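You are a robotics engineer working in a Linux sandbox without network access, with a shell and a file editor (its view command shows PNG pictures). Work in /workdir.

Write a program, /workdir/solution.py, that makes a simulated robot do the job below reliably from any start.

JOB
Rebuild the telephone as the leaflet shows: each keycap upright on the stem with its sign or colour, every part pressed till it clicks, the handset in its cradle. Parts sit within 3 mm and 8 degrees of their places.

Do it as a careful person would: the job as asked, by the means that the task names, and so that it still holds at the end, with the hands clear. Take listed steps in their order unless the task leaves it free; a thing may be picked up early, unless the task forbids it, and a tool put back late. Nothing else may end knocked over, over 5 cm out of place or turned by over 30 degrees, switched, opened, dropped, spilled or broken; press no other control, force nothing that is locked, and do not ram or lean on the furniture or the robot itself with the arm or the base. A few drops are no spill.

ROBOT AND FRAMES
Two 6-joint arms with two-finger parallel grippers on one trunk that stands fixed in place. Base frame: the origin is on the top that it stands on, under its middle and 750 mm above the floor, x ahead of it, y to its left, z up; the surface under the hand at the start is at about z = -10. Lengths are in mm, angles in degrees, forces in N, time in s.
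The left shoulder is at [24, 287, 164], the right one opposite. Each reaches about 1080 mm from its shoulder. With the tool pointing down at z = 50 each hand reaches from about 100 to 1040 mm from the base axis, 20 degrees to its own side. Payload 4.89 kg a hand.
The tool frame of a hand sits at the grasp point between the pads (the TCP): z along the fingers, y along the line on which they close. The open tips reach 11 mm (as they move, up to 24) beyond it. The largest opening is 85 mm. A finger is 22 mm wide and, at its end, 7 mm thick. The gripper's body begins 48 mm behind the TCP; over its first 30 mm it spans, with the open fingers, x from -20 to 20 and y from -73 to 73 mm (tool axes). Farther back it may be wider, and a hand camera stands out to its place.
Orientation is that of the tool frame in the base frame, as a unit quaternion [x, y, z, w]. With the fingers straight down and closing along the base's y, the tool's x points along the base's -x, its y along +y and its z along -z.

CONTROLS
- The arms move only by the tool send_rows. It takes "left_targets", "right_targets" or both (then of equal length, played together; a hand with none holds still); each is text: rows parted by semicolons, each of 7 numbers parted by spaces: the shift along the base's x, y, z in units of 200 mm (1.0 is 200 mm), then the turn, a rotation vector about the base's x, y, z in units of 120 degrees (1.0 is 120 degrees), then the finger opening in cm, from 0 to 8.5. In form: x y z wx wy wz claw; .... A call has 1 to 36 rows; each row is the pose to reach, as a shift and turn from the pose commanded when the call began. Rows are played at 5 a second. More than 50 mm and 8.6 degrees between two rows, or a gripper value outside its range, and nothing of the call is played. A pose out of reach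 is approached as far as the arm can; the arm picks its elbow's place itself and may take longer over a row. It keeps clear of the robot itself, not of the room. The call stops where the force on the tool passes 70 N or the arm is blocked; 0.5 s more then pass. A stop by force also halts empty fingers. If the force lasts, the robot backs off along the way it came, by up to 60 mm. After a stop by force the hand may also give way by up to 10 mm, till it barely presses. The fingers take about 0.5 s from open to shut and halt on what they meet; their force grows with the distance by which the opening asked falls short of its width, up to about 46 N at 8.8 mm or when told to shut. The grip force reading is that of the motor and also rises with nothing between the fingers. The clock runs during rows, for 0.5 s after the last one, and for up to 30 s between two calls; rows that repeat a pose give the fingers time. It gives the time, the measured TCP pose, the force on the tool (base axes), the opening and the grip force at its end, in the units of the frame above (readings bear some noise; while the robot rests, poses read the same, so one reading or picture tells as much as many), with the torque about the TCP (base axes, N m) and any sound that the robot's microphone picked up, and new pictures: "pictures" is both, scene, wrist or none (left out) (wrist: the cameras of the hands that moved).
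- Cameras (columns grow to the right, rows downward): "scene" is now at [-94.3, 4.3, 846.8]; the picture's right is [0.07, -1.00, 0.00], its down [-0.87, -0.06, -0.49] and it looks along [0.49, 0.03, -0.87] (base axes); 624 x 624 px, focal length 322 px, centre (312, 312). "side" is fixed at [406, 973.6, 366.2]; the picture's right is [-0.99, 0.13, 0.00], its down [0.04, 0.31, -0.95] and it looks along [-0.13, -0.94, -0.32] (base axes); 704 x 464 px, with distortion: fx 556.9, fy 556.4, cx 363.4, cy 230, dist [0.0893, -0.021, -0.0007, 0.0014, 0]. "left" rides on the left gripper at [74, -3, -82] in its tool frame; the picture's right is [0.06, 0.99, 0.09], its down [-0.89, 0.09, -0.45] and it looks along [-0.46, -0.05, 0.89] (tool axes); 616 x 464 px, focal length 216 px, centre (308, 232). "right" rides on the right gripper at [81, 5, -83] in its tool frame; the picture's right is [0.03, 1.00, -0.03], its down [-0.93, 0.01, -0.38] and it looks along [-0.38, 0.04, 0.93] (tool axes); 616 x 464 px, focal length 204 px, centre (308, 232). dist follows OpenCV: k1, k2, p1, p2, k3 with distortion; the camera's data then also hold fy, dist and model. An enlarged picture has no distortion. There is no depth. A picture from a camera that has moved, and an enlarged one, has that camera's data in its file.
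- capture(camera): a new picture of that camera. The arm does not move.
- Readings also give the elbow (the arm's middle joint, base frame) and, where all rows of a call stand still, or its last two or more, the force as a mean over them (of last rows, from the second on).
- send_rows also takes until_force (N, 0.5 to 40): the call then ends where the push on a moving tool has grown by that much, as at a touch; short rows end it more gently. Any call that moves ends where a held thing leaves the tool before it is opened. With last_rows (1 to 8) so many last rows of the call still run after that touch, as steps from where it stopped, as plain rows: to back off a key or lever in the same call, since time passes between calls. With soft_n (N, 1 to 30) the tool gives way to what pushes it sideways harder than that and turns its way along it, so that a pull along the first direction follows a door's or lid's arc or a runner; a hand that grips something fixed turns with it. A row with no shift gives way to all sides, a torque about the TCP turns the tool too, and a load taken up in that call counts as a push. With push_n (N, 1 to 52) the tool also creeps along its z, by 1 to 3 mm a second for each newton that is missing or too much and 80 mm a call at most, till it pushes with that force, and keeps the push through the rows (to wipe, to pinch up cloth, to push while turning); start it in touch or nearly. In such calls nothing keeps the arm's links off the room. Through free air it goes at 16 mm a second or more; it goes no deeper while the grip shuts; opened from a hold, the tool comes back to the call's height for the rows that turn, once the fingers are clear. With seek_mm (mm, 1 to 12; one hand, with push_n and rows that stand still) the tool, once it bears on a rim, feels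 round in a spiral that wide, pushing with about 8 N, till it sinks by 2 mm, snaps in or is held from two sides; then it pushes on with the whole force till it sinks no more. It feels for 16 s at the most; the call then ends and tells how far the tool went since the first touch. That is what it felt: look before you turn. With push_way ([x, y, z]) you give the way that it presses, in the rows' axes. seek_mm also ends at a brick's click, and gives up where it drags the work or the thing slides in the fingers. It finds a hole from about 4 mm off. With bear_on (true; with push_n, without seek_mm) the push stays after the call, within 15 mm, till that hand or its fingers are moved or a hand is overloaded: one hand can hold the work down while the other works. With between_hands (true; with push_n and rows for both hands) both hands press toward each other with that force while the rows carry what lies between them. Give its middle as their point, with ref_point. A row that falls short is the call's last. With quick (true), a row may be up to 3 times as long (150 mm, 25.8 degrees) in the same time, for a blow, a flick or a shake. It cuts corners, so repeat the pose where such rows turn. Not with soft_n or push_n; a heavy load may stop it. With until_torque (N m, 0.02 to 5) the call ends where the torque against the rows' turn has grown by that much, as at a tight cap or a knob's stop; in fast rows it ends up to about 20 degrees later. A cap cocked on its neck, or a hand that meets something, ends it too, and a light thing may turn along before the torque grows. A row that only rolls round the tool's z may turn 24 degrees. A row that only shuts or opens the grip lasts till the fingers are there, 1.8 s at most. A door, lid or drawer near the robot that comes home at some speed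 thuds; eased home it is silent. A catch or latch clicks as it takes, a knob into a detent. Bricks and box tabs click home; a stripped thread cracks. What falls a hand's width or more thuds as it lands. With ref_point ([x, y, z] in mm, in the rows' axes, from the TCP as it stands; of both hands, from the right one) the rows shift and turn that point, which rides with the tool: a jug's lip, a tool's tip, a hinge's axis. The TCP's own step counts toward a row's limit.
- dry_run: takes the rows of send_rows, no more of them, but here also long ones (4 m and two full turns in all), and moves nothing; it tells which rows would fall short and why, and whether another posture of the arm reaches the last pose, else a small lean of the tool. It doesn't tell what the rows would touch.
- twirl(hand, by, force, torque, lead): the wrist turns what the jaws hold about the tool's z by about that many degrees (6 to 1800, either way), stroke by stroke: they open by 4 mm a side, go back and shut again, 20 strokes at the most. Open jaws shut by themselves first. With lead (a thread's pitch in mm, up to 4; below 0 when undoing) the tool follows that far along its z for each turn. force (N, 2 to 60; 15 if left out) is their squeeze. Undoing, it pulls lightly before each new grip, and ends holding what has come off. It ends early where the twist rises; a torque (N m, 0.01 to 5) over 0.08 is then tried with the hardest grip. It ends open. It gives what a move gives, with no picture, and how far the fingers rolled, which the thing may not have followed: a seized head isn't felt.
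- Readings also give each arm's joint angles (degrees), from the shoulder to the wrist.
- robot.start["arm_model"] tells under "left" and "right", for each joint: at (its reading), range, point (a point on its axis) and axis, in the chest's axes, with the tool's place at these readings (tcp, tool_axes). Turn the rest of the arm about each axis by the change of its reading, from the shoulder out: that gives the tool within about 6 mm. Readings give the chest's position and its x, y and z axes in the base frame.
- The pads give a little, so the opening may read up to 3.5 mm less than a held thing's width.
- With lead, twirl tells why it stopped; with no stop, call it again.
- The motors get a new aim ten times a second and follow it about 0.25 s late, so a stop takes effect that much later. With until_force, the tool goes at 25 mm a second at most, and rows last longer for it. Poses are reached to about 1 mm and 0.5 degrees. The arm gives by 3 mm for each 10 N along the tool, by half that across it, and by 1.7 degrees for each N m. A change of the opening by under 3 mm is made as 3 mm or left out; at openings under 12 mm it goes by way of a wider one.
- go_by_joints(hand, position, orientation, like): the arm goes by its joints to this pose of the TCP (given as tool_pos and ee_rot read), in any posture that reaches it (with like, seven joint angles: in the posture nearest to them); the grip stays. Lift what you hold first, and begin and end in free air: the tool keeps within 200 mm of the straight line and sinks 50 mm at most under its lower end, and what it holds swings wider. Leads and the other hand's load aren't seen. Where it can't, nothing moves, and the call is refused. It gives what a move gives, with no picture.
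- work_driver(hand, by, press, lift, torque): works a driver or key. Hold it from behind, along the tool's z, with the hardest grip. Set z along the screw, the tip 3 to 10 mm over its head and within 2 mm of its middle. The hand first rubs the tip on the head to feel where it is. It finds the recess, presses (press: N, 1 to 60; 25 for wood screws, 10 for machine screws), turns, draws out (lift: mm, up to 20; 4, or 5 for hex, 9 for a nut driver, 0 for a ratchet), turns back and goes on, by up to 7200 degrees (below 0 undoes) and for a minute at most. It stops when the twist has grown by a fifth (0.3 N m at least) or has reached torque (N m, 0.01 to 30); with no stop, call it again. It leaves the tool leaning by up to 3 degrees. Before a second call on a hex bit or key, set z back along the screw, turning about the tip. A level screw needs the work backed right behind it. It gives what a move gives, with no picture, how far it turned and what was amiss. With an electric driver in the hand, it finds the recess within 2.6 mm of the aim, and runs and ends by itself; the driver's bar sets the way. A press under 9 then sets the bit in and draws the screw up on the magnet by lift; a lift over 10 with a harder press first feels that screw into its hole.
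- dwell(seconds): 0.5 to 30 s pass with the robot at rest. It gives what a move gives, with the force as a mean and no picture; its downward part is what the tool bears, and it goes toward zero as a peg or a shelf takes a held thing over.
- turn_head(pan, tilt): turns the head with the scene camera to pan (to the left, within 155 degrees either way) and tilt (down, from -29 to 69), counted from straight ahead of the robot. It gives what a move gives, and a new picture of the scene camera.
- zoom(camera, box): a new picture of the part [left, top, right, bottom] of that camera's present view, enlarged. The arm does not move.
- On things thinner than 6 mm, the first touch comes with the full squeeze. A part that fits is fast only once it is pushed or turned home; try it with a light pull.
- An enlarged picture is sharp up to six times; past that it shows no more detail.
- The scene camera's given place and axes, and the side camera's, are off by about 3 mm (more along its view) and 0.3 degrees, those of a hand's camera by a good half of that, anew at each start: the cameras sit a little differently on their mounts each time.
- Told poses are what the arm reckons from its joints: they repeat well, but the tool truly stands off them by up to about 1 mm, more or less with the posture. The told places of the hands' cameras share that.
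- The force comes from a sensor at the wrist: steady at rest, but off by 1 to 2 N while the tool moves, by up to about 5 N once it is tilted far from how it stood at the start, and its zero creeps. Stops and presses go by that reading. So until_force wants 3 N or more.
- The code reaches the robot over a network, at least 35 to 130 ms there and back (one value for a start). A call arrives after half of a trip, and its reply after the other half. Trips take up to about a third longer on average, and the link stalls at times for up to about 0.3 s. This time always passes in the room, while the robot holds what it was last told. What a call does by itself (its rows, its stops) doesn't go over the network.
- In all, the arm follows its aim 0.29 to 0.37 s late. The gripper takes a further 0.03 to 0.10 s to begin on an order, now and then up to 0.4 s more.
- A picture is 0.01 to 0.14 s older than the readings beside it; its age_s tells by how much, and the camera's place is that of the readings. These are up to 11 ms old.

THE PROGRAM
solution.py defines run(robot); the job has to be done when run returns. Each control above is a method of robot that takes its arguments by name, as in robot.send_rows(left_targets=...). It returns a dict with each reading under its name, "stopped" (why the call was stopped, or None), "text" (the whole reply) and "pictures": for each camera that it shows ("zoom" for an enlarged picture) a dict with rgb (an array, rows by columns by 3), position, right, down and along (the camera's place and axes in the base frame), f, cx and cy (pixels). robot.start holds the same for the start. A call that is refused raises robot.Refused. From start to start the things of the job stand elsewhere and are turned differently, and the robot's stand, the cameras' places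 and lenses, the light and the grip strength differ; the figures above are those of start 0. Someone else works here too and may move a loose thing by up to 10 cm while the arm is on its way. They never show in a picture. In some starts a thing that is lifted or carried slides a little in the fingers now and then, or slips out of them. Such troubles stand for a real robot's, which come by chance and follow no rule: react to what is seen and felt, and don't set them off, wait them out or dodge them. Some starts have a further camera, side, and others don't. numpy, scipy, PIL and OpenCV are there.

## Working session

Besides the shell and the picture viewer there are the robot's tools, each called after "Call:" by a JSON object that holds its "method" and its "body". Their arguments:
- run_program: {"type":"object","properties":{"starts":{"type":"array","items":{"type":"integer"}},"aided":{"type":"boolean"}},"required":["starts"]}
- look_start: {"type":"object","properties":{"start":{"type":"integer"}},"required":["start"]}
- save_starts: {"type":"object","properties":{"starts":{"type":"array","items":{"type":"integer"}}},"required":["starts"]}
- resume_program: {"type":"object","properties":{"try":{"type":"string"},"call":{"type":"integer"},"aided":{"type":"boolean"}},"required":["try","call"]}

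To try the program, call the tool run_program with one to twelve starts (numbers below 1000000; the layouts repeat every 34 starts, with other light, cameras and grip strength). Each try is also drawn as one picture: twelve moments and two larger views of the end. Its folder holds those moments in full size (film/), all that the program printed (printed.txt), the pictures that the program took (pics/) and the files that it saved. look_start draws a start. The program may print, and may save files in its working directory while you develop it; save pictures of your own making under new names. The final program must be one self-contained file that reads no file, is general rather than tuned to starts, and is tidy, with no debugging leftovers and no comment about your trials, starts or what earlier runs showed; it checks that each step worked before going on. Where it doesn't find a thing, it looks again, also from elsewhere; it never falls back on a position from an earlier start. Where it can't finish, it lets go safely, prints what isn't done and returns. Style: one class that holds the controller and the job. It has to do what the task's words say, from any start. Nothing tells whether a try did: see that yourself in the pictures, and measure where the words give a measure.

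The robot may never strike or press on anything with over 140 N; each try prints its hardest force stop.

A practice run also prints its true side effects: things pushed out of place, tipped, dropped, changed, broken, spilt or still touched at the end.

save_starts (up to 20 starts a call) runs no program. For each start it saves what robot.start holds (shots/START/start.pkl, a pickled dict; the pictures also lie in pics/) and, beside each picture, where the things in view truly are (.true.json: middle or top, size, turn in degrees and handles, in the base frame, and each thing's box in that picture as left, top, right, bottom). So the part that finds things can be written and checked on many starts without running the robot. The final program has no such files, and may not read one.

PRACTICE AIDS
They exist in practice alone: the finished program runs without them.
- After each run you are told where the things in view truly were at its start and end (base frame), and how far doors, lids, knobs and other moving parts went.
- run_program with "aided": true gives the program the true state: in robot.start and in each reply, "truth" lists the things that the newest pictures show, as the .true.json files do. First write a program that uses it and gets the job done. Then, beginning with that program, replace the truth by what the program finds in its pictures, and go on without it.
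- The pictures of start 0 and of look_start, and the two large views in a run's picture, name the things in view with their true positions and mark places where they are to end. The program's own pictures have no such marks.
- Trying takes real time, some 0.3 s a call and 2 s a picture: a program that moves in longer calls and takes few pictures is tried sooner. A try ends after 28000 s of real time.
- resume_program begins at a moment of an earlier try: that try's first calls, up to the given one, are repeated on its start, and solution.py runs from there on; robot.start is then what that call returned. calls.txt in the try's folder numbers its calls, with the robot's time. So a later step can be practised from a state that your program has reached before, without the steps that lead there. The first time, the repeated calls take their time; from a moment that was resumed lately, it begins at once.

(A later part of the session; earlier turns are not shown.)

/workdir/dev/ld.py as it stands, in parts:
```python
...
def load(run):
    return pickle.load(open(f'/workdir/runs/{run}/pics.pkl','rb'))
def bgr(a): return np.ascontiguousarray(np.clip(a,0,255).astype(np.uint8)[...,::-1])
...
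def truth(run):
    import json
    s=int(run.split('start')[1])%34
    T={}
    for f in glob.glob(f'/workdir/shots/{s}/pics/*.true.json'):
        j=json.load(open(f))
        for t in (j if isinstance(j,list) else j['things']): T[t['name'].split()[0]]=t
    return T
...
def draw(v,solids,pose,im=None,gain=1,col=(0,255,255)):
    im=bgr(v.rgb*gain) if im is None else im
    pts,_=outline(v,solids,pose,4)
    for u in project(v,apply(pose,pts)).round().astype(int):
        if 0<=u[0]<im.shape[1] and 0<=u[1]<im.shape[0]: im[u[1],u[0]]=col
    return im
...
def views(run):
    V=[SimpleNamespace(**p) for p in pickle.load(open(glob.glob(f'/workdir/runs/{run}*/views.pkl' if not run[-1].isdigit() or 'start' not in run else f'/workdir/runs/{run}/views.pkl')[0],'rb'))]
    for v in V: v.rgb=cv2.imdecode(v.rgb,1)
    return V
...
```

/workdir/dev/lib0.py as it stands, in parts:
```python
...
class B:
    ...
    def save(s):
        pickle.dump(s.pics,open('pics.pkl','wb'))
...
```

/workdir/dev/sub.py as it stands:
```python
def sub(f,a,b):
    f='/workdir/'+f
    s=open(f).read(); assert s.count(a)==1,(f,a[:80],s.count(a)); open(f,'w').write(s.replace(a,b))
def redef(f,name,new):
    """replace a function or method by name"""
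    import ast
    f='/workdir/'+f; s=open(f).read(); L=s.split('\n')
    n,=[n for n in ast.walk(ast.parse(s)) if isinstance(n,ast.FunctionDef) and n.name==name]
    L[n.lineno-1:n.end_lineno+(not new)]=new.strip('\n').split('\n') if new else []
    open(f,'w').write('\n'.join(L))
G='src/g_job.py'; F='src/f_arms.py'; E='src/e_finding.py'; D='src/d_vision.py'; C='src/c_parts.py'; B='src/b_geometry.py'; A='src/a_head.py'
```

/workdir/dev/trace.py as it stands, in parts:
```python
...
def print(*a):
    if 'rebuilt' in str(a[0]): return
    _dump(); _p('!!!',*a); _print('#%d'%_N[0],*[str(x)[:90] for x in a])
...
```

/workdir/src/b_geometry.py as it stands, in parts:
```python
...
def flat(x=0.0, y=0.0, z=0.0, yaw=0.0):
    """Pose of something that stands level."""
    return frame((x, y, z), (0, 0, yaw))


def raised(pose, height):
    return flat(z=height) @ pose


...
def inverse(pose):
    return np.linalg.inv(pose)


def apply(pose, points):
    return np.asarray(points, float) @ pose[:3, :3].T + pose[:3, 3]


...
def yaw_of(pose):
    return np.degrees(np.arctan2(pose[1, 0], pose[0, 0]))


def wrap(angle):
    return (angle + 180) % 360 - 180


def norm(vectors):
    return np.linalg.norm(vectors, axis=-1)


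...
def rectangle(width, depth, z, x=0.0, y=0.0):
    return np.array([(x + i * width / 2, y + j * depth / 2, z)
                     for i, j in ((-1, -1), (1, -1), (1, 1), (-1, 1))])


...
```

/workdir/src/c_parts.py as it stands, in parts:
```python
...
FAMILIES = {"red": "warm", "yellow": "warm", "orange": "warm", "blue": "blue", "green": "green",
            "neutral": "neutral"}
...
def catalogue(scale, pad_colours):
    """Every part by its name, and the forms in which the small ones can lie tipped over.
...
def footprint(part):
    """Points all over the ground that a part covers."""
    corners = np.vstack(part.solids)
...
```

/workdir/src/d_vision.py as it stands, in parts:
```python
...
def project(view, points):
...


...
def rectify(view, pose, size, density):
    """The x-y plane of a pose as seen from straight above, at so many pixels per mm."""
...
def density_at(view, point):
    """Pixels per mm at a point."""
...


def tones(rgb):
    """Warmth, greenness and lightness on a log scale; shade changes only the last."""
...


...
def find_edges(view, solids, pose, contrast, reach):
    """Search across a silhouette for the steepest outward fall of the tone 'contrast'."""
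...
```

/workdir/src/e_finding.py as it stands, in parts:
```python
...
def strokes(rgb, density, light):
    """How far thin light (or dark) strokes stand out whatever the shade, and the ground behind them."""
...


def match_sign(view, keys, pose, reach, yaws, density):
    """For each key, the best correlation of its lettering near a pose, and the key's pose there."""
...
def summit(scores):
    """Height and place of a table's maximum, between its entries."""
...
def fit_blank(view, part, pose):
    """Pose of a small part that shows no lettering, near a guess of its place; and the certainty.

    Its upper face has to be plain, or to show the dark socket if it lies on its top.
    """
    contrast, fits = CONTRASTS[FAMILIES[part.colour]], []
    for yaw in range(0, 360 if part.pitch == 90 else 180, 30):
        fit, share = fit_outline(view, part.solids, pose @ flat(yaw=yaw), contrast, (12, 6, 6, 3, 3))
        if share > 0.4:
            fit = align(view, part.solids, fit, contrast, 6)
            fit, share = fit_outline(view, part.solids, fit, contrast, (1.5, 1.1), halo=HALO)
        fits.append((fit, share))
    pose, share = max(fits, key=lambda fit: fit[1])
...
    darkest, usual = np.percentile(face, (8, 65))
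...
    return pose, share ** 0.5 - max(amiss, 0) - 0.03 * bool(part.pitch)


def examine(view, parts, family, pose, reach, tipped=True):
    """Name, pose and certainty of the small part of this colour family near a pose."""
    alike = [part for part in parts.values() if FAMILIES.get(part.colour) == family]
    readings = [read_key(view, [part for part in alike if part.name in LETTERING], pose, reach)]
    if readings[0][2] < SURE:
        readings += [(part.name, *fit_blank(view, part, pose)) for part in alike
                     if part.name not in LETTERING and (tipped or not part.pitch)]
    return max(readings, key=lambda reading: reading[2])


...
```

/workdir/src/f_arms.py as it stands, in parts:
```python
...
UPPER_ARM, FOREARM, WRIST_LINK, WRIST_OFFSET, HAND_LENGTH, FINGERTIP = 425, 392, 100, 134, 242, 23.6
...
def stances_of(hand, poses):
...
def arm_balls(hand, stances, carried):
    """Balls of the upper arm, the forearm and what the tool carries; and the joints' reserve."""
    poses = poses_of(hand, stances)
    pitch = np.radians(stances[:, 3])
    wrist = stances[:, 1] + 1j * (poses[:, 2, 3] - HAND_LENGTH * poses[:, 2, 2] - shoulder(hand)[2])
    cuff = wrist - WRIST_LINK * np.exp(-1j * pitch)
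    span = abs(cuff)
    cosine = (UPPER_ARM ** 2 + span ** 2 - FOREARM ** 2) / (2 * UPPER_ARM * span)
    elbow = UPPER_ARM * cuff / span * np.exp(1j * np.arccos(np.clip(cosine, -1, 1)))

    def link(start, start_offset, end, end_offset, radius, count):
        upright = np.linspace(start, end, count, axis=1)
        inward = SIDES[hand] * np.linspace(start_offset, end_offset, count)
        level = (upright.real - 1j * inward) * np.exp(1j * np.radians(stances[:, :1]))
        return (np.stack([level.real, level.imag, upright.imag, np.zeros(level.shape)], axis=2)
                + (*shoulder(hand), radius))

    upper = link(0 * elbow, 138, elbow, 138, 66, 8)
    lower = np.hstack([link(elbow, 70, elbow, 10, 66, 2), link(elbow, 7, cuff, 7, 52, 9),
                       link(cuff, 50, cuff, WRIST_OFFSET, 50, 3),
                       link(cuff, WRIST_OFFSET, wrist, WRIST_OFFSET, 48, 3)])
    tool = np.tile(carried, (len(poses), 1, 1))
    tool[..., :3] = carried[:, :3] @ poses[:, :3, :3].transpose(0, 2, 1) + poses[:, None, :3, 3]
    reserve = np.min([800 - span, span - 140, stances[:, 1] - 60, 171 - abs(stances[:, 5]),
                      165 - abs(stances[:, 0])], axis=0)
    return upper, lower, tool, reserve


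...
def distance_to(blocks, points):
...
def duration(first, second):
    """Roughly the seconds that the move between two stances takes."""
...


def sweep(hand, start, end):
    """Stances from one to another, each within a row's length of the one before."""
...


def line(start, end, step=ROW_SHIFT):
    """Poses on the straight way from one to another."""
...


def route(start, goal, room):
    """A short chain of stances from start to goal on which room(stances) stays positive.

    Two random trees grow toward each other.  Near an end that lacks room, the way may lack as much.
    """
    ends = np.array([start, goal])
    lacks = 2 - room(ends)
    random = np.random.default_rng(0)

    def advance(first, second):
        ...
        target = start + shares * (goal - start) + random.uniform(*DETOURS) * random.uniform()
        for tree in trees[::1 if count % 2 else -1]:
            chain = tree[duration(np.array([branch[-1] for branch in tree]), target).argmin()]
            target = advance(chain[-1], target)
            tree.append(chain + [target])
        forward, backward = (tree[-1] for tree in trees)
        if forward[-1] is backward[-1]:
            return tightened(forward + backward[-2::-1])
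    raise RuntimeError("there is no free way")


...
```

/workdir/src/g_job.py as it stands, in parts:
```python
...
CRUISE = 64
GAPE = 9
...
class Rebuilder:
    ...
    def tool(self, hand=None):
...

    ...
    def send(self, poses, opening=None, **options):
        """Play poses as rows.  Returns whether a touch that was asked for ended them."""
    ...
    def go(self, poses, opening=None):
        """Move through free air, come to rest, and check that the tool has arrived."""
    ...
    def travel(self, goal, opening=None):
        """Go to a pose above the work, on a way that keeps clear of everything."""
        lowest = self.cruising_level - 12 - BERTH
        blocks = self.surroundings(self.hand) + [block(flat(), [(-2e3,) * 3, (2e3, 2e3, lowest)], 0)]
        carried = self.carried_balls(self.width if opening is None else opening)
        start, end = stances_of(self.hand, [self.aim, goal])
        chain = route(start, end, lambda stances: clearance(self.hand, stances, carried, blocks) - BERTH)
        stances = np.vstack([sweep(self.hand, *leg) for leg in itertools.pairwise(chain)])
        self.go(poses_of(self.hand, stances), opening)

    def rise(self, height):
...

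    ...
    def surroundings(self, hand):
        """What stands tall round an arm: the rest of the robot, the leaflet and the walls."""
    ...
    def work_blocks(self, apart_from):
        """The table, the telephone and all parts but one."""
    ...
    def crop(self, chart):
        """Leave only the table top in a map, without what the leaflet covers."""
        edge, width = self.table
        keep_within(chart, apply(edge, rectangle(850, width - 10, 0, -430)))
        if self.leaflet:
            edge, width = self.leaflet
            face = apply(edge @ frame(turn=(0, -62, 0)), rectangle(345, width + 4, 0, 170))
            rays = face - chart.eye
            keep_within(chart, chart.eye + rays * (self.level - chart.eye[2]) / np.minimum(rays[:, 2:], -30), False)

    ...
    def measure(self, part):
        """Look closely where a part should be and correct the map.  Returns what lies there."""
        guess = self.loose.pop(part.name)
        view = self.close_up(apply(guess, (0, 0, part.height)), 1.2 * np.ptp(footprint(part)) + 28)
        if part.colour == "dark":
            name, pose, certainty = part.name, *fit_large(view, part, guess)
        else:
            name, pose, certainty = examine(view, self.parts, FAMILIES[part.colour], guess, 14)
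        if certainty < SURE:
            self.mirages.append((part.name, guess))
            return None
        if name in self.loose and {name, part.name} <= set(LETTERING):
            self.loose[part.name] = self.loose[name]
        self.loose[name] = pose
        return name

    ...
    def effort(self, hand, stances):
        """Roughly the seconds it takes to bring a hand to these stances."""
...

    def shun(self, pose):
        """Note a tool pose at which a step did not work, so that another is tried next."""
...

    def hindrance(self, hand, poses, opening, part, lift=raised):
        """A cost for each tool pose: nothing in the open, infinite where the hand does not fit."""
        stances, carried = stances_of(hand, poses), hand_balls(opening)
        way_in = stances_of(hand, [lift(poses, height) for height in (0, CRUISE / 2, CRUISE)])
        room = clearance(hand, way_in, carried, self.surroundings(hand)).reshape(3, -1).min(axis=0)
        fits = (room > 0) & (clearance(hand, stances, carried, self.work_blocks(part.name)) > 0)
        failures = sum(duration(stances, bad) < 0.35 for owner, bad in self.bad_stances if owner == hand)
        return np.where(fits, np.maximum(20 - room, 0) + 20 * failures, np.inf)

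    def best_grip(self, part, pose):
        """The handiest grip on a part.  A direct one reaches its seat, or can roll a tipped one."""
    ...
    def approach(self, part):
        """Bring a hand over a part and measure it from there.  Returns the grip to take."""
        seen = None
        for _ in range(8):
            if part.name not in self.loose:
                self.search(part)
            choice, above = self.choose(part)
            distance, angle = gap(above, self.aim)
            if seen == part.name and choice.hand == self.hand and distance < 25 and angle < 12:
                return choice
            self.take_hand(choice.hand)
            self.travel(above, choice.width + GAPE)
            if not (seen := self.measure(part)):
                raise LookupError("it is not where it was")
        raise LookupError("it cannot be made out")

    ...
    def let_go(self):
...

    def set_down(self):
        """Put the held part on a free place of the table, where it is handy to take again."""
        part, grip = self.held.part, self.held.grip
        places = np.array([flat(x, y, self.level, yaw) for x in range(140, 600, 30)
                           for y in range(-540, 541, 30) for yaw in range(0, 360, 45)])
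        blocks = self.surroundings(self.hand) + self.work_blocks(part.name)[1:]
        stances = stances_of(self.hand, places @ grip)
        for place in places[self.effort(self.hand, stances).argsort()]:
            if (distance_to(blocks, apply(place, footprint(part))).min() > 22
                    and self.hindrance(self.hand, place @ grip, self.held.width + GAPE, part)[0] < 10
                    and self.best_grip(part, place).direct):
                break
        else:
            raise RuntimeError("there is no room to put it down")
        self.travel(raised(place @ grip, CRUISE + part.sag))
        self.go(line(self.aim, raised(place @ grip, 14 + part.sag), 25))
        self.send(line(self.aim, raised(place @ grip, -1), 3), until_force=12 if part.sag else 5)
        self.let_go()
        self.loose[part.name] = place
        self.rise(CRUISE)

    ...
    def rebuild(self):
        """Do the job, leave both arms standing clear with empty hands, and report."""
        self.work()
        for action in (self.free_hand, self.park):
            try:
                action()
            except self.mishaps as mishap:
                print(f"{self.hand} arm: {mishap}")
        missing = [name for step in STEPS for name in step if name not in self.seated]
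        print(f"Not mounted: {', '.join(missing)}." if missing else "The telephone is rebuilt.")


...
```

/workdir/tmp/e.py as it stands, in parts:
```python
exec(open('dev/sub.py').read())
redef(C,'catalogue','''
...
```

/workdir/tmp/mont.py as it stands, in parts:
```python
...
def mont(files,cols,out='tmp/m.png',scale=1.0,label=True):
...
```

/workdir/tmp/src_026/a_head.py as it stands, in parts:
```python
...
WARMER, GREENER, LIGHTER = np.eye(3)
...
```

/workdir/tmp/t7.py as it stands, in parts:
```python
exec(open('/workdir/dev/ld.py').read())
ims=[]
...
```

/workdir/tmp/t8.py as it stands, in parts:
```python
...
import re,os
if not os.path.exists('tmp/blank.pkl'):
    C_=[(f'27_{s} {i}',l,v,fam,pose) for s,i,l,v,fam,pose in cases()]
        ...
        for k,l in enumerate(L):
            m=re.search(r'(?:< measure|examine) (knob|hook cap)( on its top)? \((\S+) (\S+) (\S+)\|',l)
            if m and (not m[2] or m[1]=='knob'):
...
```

```bash
cd /workdir && cat > tmp/t9.py <<'EOF'
exec(open('/workdir/dev/ld.py').read()); HALO=2
ims=[]
for n,l,v,fam,pose in pickle.load(open('tmp/blank.pkl','rb')):
    if n in ('28_0 140','28_0 141','28_0 142','28_4 12','28_6 10','27_4 12'):
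        p=catalogue(v.scale,['red','blue','green','yellow'])['knob' if l=='knob' else 'hook cap']; q,c=fit_blank(v,p,pose)
        im=draw(v,p.solids,q,gain=1.6); e=find_edges(v,p.solids,q,WARMER,1.1)
        for u in e.pixels.round().astype(int): im[u[1],u[0]]=(255,0,255)
        w=np.repeat(np.uint8(np.clip((tones(v.rgb)[...,:1]+.8)*60,0,255)),3,2)
        c0=tuple(map(float,project(v,apply(q,(0,0,7)))))
        face = tones(rectify(v, raised(q, p.height), (7 * p.scale, 12 * p.scale), 2))[..., 2]; print(n,c,np.diff(np.percentile(face,(8,65))))
        ims+=[cv2.resize(cv2.getRectSubPix(x,(190,190),c0),None,fx=2.4,fy=2.4) for x in (im,w)]
mont(ims,4,scale=1)
EOF
python tmp/t9.py; grep -m2 -E "fit_part|< measure" runs/026_start34/log.txt; grep -A12 "> mount knob" runs/026_start34/log.txt | cut -c1-100
```

```text
27_4 12 1.0 [0.08]
28_0 140 0.7549640737399614 [0.39]
28_0 141 0.7242559194564817 [0.48]
28_0 142 0.8007764421329058 [0.34]
28_4 12 0.8490761052804039 [0.02]
28_6 10 0.8282704676671702 [0.3]
  > mount knob
  > approach knob
      #333 t=490.4 r n=8 [230.3, 407.8, 82.5] F [0.1, 0.0, 0.2] w 26.9   
      pic 80 #334
      fit_outline (230.1 403.6 -9.9|135.0) d(-2.8 3.5 0.0|0.0) 0.97
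  < approach right w 17.9 lean -0 cost 10.2 direct True
  > pick
      #335 t=493.4 r n=5 [230.1, 403.4, 31.8] F [-0.6, 0.4, 0.5] w 26.9   
      #336 t=495.0 r n=4 [230.1, 403.6, 18.0] F [0.0, 0.5, 0.8] w 26.9   
      #337 t=496.3 r n=2 [230.1, 403.6, 18.1] F [-0.3, 0.5, 1.3] w 17.6   
  > seen_grip
  < seen_grip (0.0 -0.0 28.0|90.0) d0.0
  > lift
```

View /workdir/tmp/m.png

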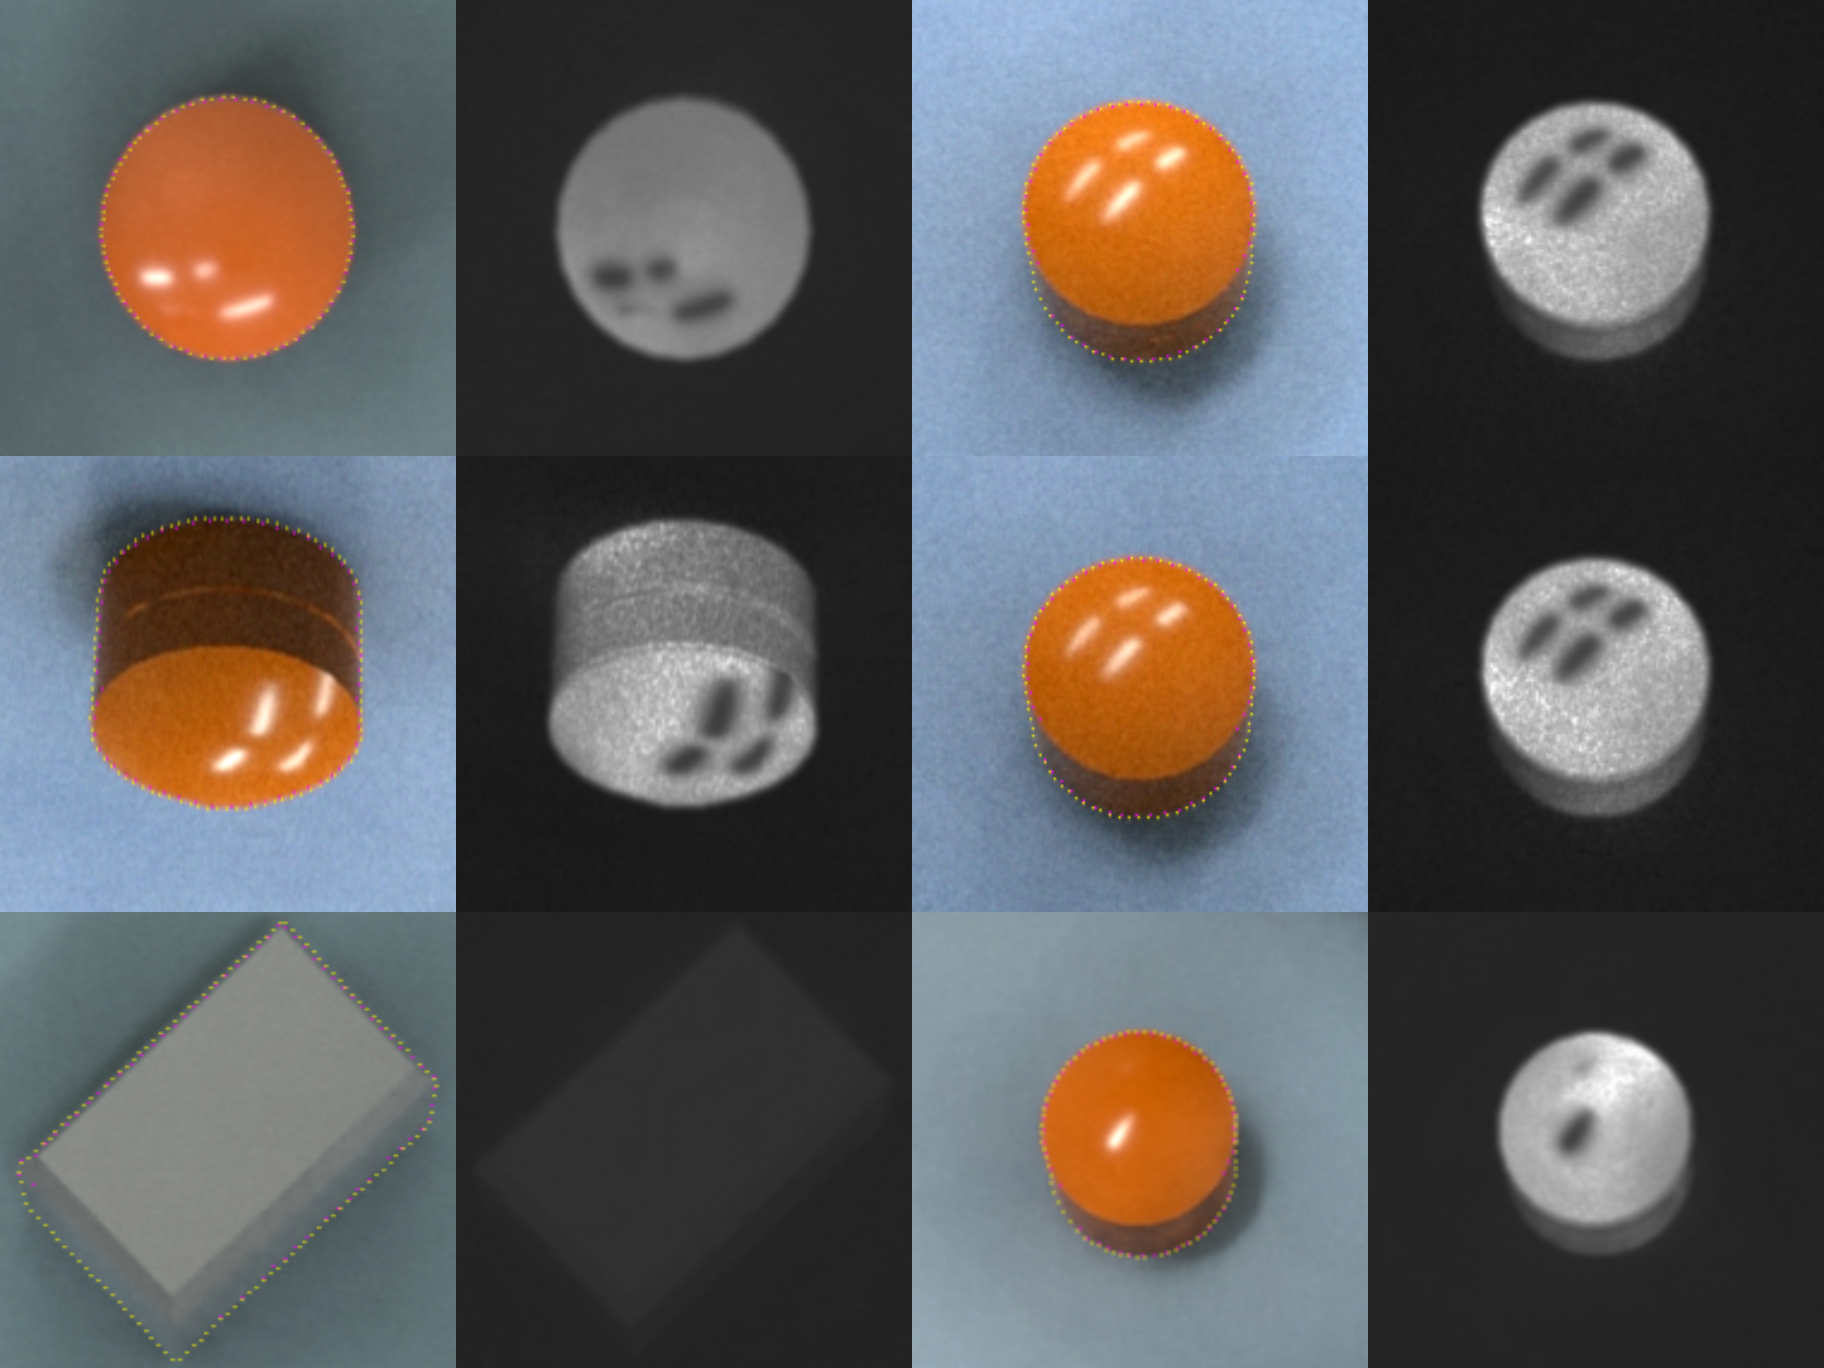

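```bash
cd /workdir && python - <<'EOF'
exec(open('dev/sub.py').read())
sub(E,'''    face = tones(rectify(view, raised(pose, part.height), (7 * part.scale, 12 * part.scale), 2))[..., 2]
    darkest, usual = np.percentile(face, (8, 65))
    amiss = 0.5 - (usual - darkest) if part.pitch == 180 else usual - darkest - 0.2
''','''    face = rectify(view, raised(pose, part.height), (7 * part.scale, 12 * part.scale), 2)
    shade = np.ptp(np.percentile(np.log(face.max(axis=2) + 4), (8, 65)))
    amiss = 0.5 - shade if part.pitch == 180 else shade - 0.2
''')
EOF
cat > tmp/t10.py <<'EOF'
exec(open('/workdir/dev/ld.py').read())
import re,os
if not os.path.exists('tmp/blank2.pkl'):
    C_=[]
    for f in sorted(glob.glob('runs/02[0126]_*/log.txt')):
        run=f.split('/')[1]; V=None
        for m in re.finditer(r'> approach (knob|hook cap)\n(.*?)< approach',open(f).read(),re.S):
            t=m[2][m[2].rfind(' pic '):]; i=int(t.split()[1]); fits=re.findall(r'fit_outline \((\S+) (\S+) (\S+)\|(\S+)\).* (\S+)\n',t)
            if not fits: continue
            x=[float(a) for a in max(fits[::-1],key=lambda a:a[-1])]; V=V or views(run); V[i].truth=None
            C_.append((f'{run[1:3]}_{run[9:]} {i}',m[1],V[i],x))
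    pickle.dump(C_,open('tmp/blank2.pkl','wb'))
C_=pickle.load(open('tmp/blank2.pkl','rb'))
for HALO in (0,1.5):
  for name in ('knob','hook cap'):
    S=[];ims=[]
    for n,l,v,x in C_:
        if l!=name: continue
        p=catalogue(v.scale,['red','blue','green','yellow'])[l]; q,c=fit_blank(v,p,flat(x[0]+2,x[1]-2,x[2],x[3]+93)); S.append((c,norm(q[:2,3]-x[:2])))
        ims.append((c,cv2.getRectSubPix(draw(v,p.solids,q,gain=1.6),(300,300),tuple(map(float,project(v,apply(q,(0,0,7))))))))
    S=np.array(S); print(HALO,name,len(S),np.sort(S[:,0])[:6],np.sort(S[:,1])[-5:])
mont([i for _,i in sorted(ims,key=lambda a:a[0])[:8]],4,scale=1.3)
EOF
python tmp/t10.py
```

```text
0 knob 27 [0.96 0.96 0.96 0.96 0.96 0.96] [0.4  0.49 0.51 0.56 0.61]
0 hook cap 31 [0.84 0.86 0.87 0.87 0.88 0.9 ] [0.11 0.15 0.21 0.23 0.27]
1.5 knob 27 [0.96 0.96 0.96 0.96 0.96 0.96] [0.4  0.49 0.51 0.56 0.61]
1.5 hook cap 31 [0.86 0.86 0.87 0.88 0.88 0.9 ] [0.14 0.16 0.22 0.26 0.35]
```

View /workdir/tmp/m.png

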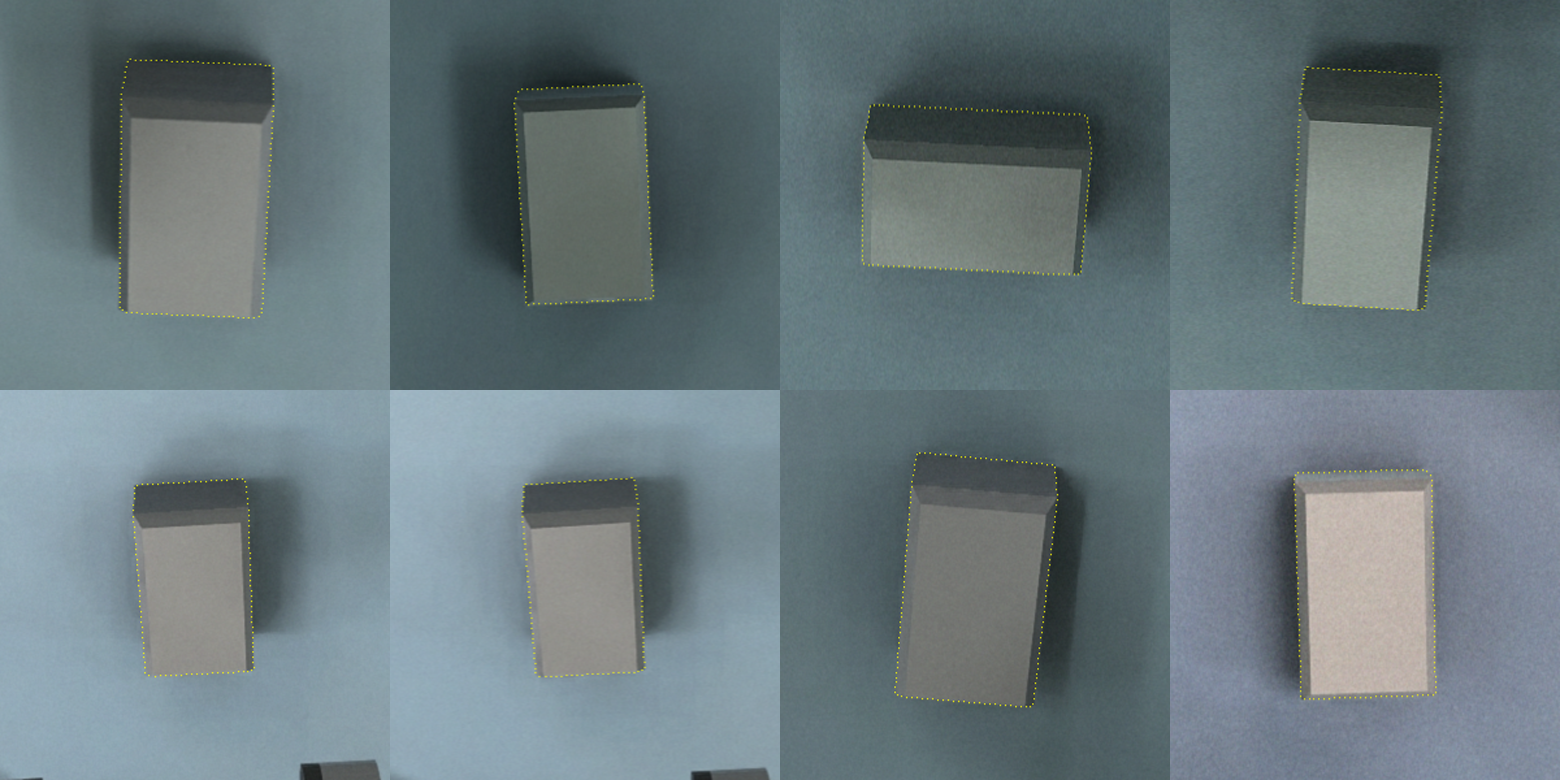

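```bash
cd /workdir && python - <<'EOF'
exec(open('dev/sub.py').read())
sub(E,"halo=HALO","halo=1.5")
sub(G,"examine(view, self.parts, FAMILIES[part.colour], guess, 14)","examine(view, self.parts, FAMILIES[part.colour], guess, 14,\n                                            tipped=part.pitch > 0)")
sub(E,"def examine(view, parts, family, pose, reach, tipped=True):","def examine(view, parts, family, pose, reach, tipped):")
sub(G,'''            if not (seen := self.measure(part)):
''','''            if not (seen := self.measure(part)):
                self.shun(above)
''')
sub(G,'''        failures = sum(duration(stances, bad) < 0.35 for owner, bad in self.bad_stances if owner == hand)
''','''        failures = sum(duration((stances - bad) * (1, 1, 0, 1, 1, 1), 0) < 0.35
                       for owner, bad in self.bad_stances if owner == hand)
''')
sub(F,'''    raise RuntimeError("there is no free way")''','''    return None''')
sub(F,'''on which room(stances) stays positive.''','''on which room(stances) stays positive, or None.''')
sub(G,'''        stances = np.vstack([sweep(''','''        if chain is None:
            self.shun(goal)
            raise RuntimeError("there is no free way")
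        stances = np.vstack([sweep(''')
sub(F,"link(cuff, 50, cuff, WRIST_OFFSET, 50, 3),","link(cuff, 50, cuff, WRIST_OFFSET, 50, 3), link(cuff - 28j, 7, cuff - 28j, 50, 52, 2),")
redef(G,'set_down','''
    def lay_down(self):
        """Lower what the hand holds until it touches, and let go."""
        if self.held:
            depth = (self.aim @ inverse(self.held.grip))[2, 3] - self.level + 1
            self.send(line(self.aim, raised(self.aim, -depth), 3),
                      until_force=12 if self.held.part.sag else 5)
            self.let_go()
            self.rise(CRUISE)

    def set_down(self):
        """Put the held part on a free place of the table, where it is handy to take again."""
        part, grip = self.held.part, self.held.grip
        places = np.array([flat(x, y, self.level, yaw) for x in range(140, 560, 30)
                           for y in range(-510, 511, 30) for yaw in range(0, 360, 45)])
        blocks = self.surroundings(self.hand) + self.work_blocks(part.name)[1:]
        stances = stances_of(self.hand, places @ grip)
        for place in places[(self.effort(self.hand, stances) + abs(stances[:, 4]) / 20).argsort()]:
            if (distance_to(blocks, apply(place, footprint(part))).min() > 22
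                    and self.hindrance(self.hand, place @ grip, self.held.width + GAPE, part)[0] < 10
                    and self.best_grip(part, place).direct):
                break
        else:
            raise RuntimeError("there is no room to put it down")
        self.travel(raised(place @ grip, CRUISE + part.sag))
        self.go(line(self.aim, raised(place @ grip, 14 + part.sag), 25))
        self.loose[part.name] = place
        self.lay_down()
''')
sub(G,"(self.free_hand, self.park)","(self.free_hand, self.lay_down, self.park)")
sub(G,"rectangle(345, width + 4, 0, 170)","rectangle(365, width + 10, 0, 180)")
EOF
cat > tmp/z1.py <<'EOF'
exec(open('/workdir/dev/ld.py').read())
import re
D=[]
for f in sorted(glob.glob('runs/02[01268]_*/views.pkl')):
    run=f.split('/')[1]; V=views(run)
    for i,v in enumerate(V):
        if v.tag=='seen_grip' and v.held and v.held[0] in '0#8':
            t=v.truth.get({'0':'zero','#':'hash','8':'eight'}[v.held[0]]); pose=v.tool@inverse(v.held[1])
            if t is None: continue
            turn=[x for k,x in t.items() if 'turn' in k][0]; v.truth=None
            D.append((run,i,v,pose,abs(wrap(turn-yaw_of(pose)))))
pickle.dump(D,open('tmp/zero.pkl','wb'))
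for s in '0#8': print(s,[int(d[4]) for d in D if d[2].held[0]==s])
EOF
python tmp/z1.py; cat src/cz_signs.py | cut -c1-150
```

```text
# The lettering of the keys, in the order of WORDS and DIGITS, at 5 pixels per mm.
LETTERING = dict(zip([*WORDS.values(), *DIGITS], np.unpackbits(np.frombuffer(zlib.decompress(base64.b85decode(
    "c-rlmF^=Ol6oyF<7<N{>g;u<V0~l7Wk{dXki-AQ$h0DD`&O*b5yUY<nV+wbP7Ac|tf*4xjPsx<!^*YITu^0k|Ka554@j"
    "br(ks3n2+4f_tBrznSujZhbQ73rS%xFMiK{3rVKowCAI6cw)WSWN$0NZ`{YIbg%(=$e59D;F3^Hb4+`D|Vlnb6${BzYo"
    "Rb1(-<-rHSmYCloM%+};mM~0i7+2>lAjmeMujf(hQ^6mbUoG=TD|3)V4D4F854Z%^dvIVm?77`26>{}qheiGY@u;Yttf"
    "c~|S!VbvjF;_xt6wi-&GwI&!*F{t}vs*I?yT1%0i}&z+Z4;zqTBH>bwB#0S7}hOF3sE8FkrH_sEyRo~u`4GFF=y)Iu1u"
    "E6oa&GJGM+YYT*k8##K-AumLv_NRRh0IvpPwbj#n)x3(F))xQd^rMU>2ijAtjXv!8$`X-(qk51RiX%J&f6-?(8FG1OS#"
    "HMKdXp2&o=^>(YDNX$0mpo$iLQi~@tr5o~d3%^>Jat{VjJLo<90o~gHbu-1bnZi$M&B$o|UHf|FzOA?0#sCo@1!Mr@fY"
    "yLAb5H<OhAF-eFcOY3_%`YWctFLjd<2zKOH&|%B_db>YPTHbpmtl~l!Gml4rqDRK>#F-&m0DWxVH@YC<<&cjq%jL;pmO"
    "=qH45vir$$F%%VfHJQx>Kj(D8`IRpRjV`9q3W19VEF&%`mi|HVgFoVJ{+6B)41#yCfo$tH3Iy2-5EFADMgp*K9H!jjM_"
    "jy_ed)|A@`;b2(O?w5e3U_w5#R2I6vMTiI-wr5%eFhvHa6q&LtQ`nIiYU(kD?kM(9Z&!(0NMffU{gll3Jl`e+idrN&zU"
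    "!Dz0Kyq44@v#t_v_&%+-}U@w9us095B$KuxcHIdB<kh0zRBFO{LP-UQN#Ogc<YiAe|PSqD0nB0YT}`~MDOU6ttsRtIKu"
    ")$;{P>q?sy*b1?zAh2W%iV%1)0l3-upKel{7bO7M^oN7msVJ|UUpQ2~57`K?D}XX#m*Xo4!jzB7X)j(n)Yav`yAX`Z#o"
    "c+@RdabOT+E9sJV_60r3b$Sco9N`)d&wGS#?$zzkK+*V8sx;T~}ae@(u77Z5bYS(<{f_O|YM-KN0mH8v%MDFW_+~0LeD"
    "xn0#HbutN8tJzZAHGvLtGJ_OIO{?RB%>YCniG}6I+@J%i(68_P!r+|g!InWx~3-x0Nie0;h)fcty1{q`(JXSNf?o(LSG"
    "vl%`tux$mZn+GvMv6bJd`<CHh6hgQ{F8OnN(J|KQhZz5JIq}2{1q^JUXERSJPdd5@co9bP0<S~{@(QxxpSFdC}dQ<zn8"
    "o193|mi9bB?RcTPaOb^z*+#2&J9pw$Iv)$idD7&bJ%TbEyHmREr{ynmwZTB-xDJ|?Cr3V?Mm0VEEj1AYNwz|5^wt^6@e"
    "4?wwB{Vwwp=tU0}fFghxFzdiMb4DGkSaJT^CmOu}IsKc#i6~Pca5)Cr0qucvp$>g{Px}X4yBnJ"
)), np.uint8)).reshape(16, 52, 72).astype(np.float32)))
Traceback (most recent call last):
  File "/workdir/tmp/z1.py", line 10, in <module>
    turn=[x for k,x in t.items() if 'turn' in k][0]; v.truth=None
         ~~~~~~~~~~~~~~~~~~~~~~~~~~~~~~~~~~~~~~~^^^
IndexError: list index out of range
```

```bash
cd /workdir && python -c "
exec(open('/workdir/dev/ld.py').read())
print(views('026_start35')[40].truth['zero'])"; sed -i "s/if 'turn' in k\]/if 'turn' in k or 'yaw' in k]/" tmp/z1.py; python tmp/z1.py
```

```text
{'name': 'zero keycap', 'centre': [260.0, 164.0, -1.0], 'size': [17.0, 13.0, 12.0], 'yaw': -30.0, 'tilt': 0, 'foot_top_z': [-7.0, 5.0]}
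0 [0, 0, 0, 0, 0, 0, 0, 0, 0, 0, 179, 179, 0, 0, 0, 0, 0, 0, 0, 0, 0, 0, 0, 0, 0, 0, 0, 0, 0, 0, 0, 0, 0, 0, 0, 0, 0, 0, 0, 0, 0, 0, 0, 0, 179, 179, 0, 0, 0, 0, 0, 0, 0, 0, 0, 0, 0, 0, 0, 0, 0, 0, 179, 179, 0, 0]
# [0, 0, 0, 0, 0, 0, 0, 0, 0, 0, 0, 0, 179, 179, 0, 0, 0, 0, 0, 0, 0, 0, 0, 0, 0, 0, 0, 0, 179, 179, 179, 179, 0, 0, 0, 0, 179, 179, 0, 0, 0, 0, 179, 179, 179, 179, 0, 0, 0, 0, 0, 0, 0, 0, 0, 0, 0, 0, 0, 0, 0, 0, 179, 179, 0, 0]
8 [0, 0, 0, 0, 0, 0, 0, 0, 0, 0, 0, 0, 0, 0, 0, 0, 0, 0, 0, 0, 0, 0, 0, 0, 0, 0, 0, 0, 0, 0, 0, 0, 0, 0, 0, 0, 0, 0, 0, 0, 0, 0, 0, 0, 0, 0, 0, 0, 0, 0, 0, 0, 0, 0, 0, 0, 0, 0, 0, 0, 0, 0, 0, 0, 0, 0]
```

```bash
cd /workdir && cat > tmp/z2.py <<'EOF'
exec(open('/workdir/dev/ld.py').read())
D=pickle.load(open('tmp/zero.pkl','rb')); K=20
def ink(v,pose,h,size=(14,10.5)):
    g=rectify(v,raised(pose,h),np.array(size)*v.scale,K/v.scale).mean(2); c=g[g.shape[0]//2-100:g.shape[0]//2+100,g.shape[1]//2-130:g.shape[1]//2+130]
    hi,lo=np.percentile(c,70),np.percentile(c,4); return np.float32((hi-g)/(hi-lo))
ims=[]
for s in '0#':
    A=[]
    for run,i,v,pose,d in D:
        if v.held[0]!=s: continue
        p=catalogue(v.scale,['red','blue','green','yellow'])[s]
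        (_,pose),=match_sign(v,[p],pose@flat(yaw=180*(d>90)),4,np.arange(-2,2.1,.5),5)
        for _ in range(2):
            a=ink(v,pose,p.height); sc,pl=summit(cv2.matchTemplate(a,np.ascontiguousarray(a[::-1,::-1][12:-12,12:-12]),cv2.TM_CCOEFF_NORMED))
            dn,rt=(pl-12)/2/K*v.scale; pose=pose@flat(rt,-dn)
        A.append(ink(v,pose,p.height,(22,18)))
    A=np.array(A); m=A.mean(0); print(s,len(A),density_at(v,pose[:3,3]))
    ims+=[bgr(np.repeat(x[...,None],3,2)) for x in (220-200*m,128+600*(m-m[::-1,::-1]),220-200*A[0],128+600*(A[0]-A[0][::-1,::-1]))]
    np.save(f'tmp/avg{ord(s)}.npy',A)
mont(ims,4,scale=1)
EOF
python tmp/z2.py
```

```text
0 66 9.181195162817275
# 66 9.17692162018086
```

View /workdir/tmp/m.png

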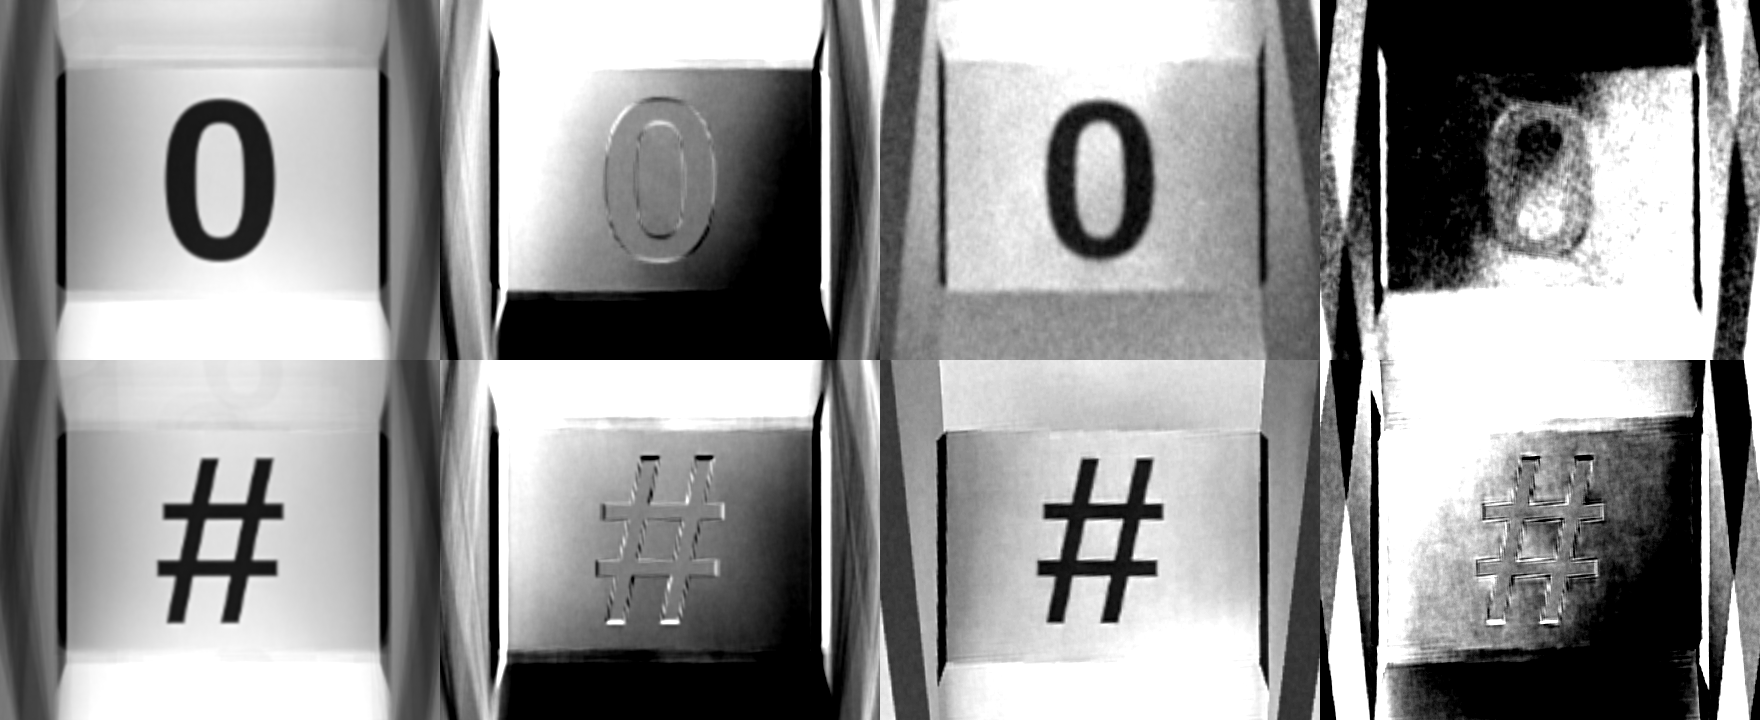

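```bash
cd /workdir && cat > tmp/z3.py <<'EOF'
exec(open('/workdir/dev/ld.py').read())
D=[]
for f in sorted(glob.glob('runs/02[01268]_*/views.pkl')):
    run=f.split('/')[1]; V=views(run)
    for i,v in enumerate(V):
        if v.tag=='seen_grip' and v.held and v.held[0] in '0#' and V[i-1].tag in('measure','approach'):
            t=v.truth.get({'0':'zero','#':'hash'}[v.held[0]]); pose=v.tool@inverse(v.held[1]); u=V[i-1]; u.truth=None
            p=catalogue(v.scale,['red','blue','green','yellow'])[v.held[0]]
            (c,pose),=match_sign(u,[p],pose@flat(yaw=180*(abs(wrap(t['yaw']-yaw_of(pose)))>90)),4,np.arange(-3,3.1,.5),5)
            D.append((run,v.held[0],u,pose))
pickle.dump(D,open('tmp/zero2.pkl','wb'))
EOF
python tmp/z3.py; cat > tmp/z4.py <<'EOF'
exec(open('/workdir/dev/ld.py').read())
K=20
def ink(v,p,pose):
    top=rectify(v,raised(pose,p.height),np.array((9,10.4))*p.scale,K/p.scale)
    k=strokes(top,K,False)[0]; return np.clip(k/np.percentile(k,92)*2-.5,0,1)
def centred(v,p,pose):
    for _ in range(2):
        a=ink(v,p,pose); dn,rt=(np.array(ndimage.center_of_mass(a))-(np.array(a.shape)-1)/2)/K*p.scale; pose=pose@flat(rt,-dn)
    return ink(v,p,pose)
def moments(a,orders=(3,)):
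    y,x=(np.indices(a.shape)-np.reshape(ndimage.center_of_mass(a),(2,1,1)))/K; y/=4; x/=3
    return np.array([(a*x**i*y**(n-i)).sum()/a.sum()*1000 for n in orders for i in range(n+1)])
for s in '0#':
    H=[];A=[]
    for run,i,v,pose,d in pickle.load(open('tmp/zero.pkl','rb')):
        if v.held[0]==s:
            p=catalogue(v.scale,['red','blue','green','yellow'])[s]
            (_,pose),=match_sign(v,[p],pose@flat(yaw=180*(d>90)),4,np.arange(-2,2.1,.5),5); H.append(centred(v,p,pose))
    for run,n,v,pose in pickle.load(open('tmp/zero2.pkl','rb')):
        if n==s: A.append(centred(v,catalogue(v.scale,['red','blue','green','yellow'])[s],pose))
    H,A=np.array(H),np.array(A); m=H.mean(0); T=m-m[::-1,::-1]
    for g in np.gradient(m+m[::-1,::-1]): T=T-g*(T*g).sum()/(g*g).sum()
    sc=(A*T).sum((1,2))/(m*T).sum(); print(s,'template',np.sort(sc)[:6],sc.mean(),sc.std())
    for X in (H,A): M=np.array([moments(a,(3,5)) for a in X]); print('  mom',M.mean(0),M.std(0))
    pickle.dump((H,A),open(f'tmp/z{ord(s)}.pkl','wb'))
EOF
python tmp/z4.py
```

```text
0 template [0.42 0.44 0.44 0.48 0.5  0.51] 0.74134505 0.19298832
  mom [  1.46  -2.44  -2.4   -6.69   1.8   -3.16  -2.45  -6.33  -4.32 -19.53] [ 2.18  4.32  9.29 15.92  3.13  6.65  9.67 14.29 19.91 47.55]
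  mom [ 1.63 -0.66 -0.64 -0.13  2.34 -0.45 -0.21 -0.3  -0.4  -0.  ] [0.56 0.13 0.15 0.33 0.73 0.12 0.11 0.08 0.1  0.28]
# template [0.32 0.43 0.44 0.47 0.47 0.51] 0.8236325 0.25444344
  mom [  1.02  -2.    -2.67  -8.55   1.36  -3.28  -2.25  -6.17  -4.35 -23.73] [ 2.7   9.39 18.87 33.18  5.53 13.97 18.14 25.34 38.32 93.31]
  mom [ 1.29 -0.26 -0.44  0.16  1.99 -0.49  0.13 -0.3  -0.14  0.88] [0.6  0.66 0.36 0.46 0.7  0.66 0.42 0.38 0.33 0.56]
```

```bash
cd /workdir && cat > tmp/z5.py <<'EOF'
exec(open('/workdir/dev/ld.py').read())
K=20; names=[(i,n-i) for n in (3,5,7) for i in range(n+1)]
def moments(a):
    y,x=(np.indices(a.shape)-np.reshape(ndimage.center_of_mass(a),(2,1,1)))/K/4
    return np.array([(a*x**i*y**j).sum()/a.sum()*1000 for i,j in names])
M={s:np.array([moments(a) for a in pickle.load(open(f'tmp/z{ord(s)}.pkl','rb'))[1]]) for s in '0#'}
for s in ('0','#','0#'):
  X=np.vstack([M[c] for c in s])
  for k in (1,2,3,4):
    R=[]
    for idx in itertools.combinations(range(len(names) if k<4 else 10),k):
        x=X[:,idx]; w=np.linalg.solve(np.atleast_2d(np.cov(x.T)),x.mean(0)); w/=abs(w).max()
        R.append((min((M[c][:,idx]@w).mean()/(M[c][:,idx]@w).std() for c in s),[names[i] for i in idx],w,(x@w).min()/(x@w).mean()))
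    print(s,max(R,key=lambda r:r[0]))
EOF
python tmp/z5.py
```

```text
0 (np.float64(4.92334270338823), [(1, 2)], array([-1.]), np.float64(0.6279468550815418))
0 (np.float64(6.694853910426671), [(2, 5), (4, 3)], array([ 0.18, -1.  ]), np.float64(0.7663565657113584))
0 (np.float64(7.921863227280864), [(1, 2), (2, 3), (4, 3)], array([-0.03,  0.15, -1.  ]), np.float64(0.7670481451833286))
0 (np.float64(8.12023258048295), [(0, 3), (1, 2), (2, 1), (0, 5)], array([-1.  , -0.46, -0.37,  0.8 ]), np.float64(0.7121356991546121))
# (np.float64(2.837971436792754), [(0, 5)], array([1.]), np.float64(0.284186597942222))
# (np.float64(6.826458289236163), [(3, 0), (5, 0)], array([-0.67,  1.  ]), np.float64(0.7210779649967143))
# (np.float64(8.709577588404057), [(1, 2), (3, 0), (5, 0)], array([ 0.03, -0.64,  1.  ]), np.float64(0.7249196494994677))
# (np.float64(9.338335992539788), [(0, 3), (3, 0), (0, 5), (5, 0)], array([-0.22, -0.67,  0.18,  1.  ]), np.float64(0.8130939339345119))
0# (np.float64(2.837971436792754), [(0, 5)], array([1.]), np.float64(0.2626505096914941))
0# (np.float64(4.497719244476508), [(0, 3), (0, 5)], array([-1. ,  0.9]), np.float64(0.5280785905715034))
0# (np.float64(5.05461163344326), [(0, 3), (1, 2), (0, 5)], array([-1.  , -0.08,  0.87]), np.float64(0.5627091389026369))
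0# (np.float64(5.5429104958719355), [(0, 3), (0, 5), (2, 3), (3, 2)], array([-1.  ,  0.86, -0.36, -0.67]), np.float64(0.6205476815799522))
```

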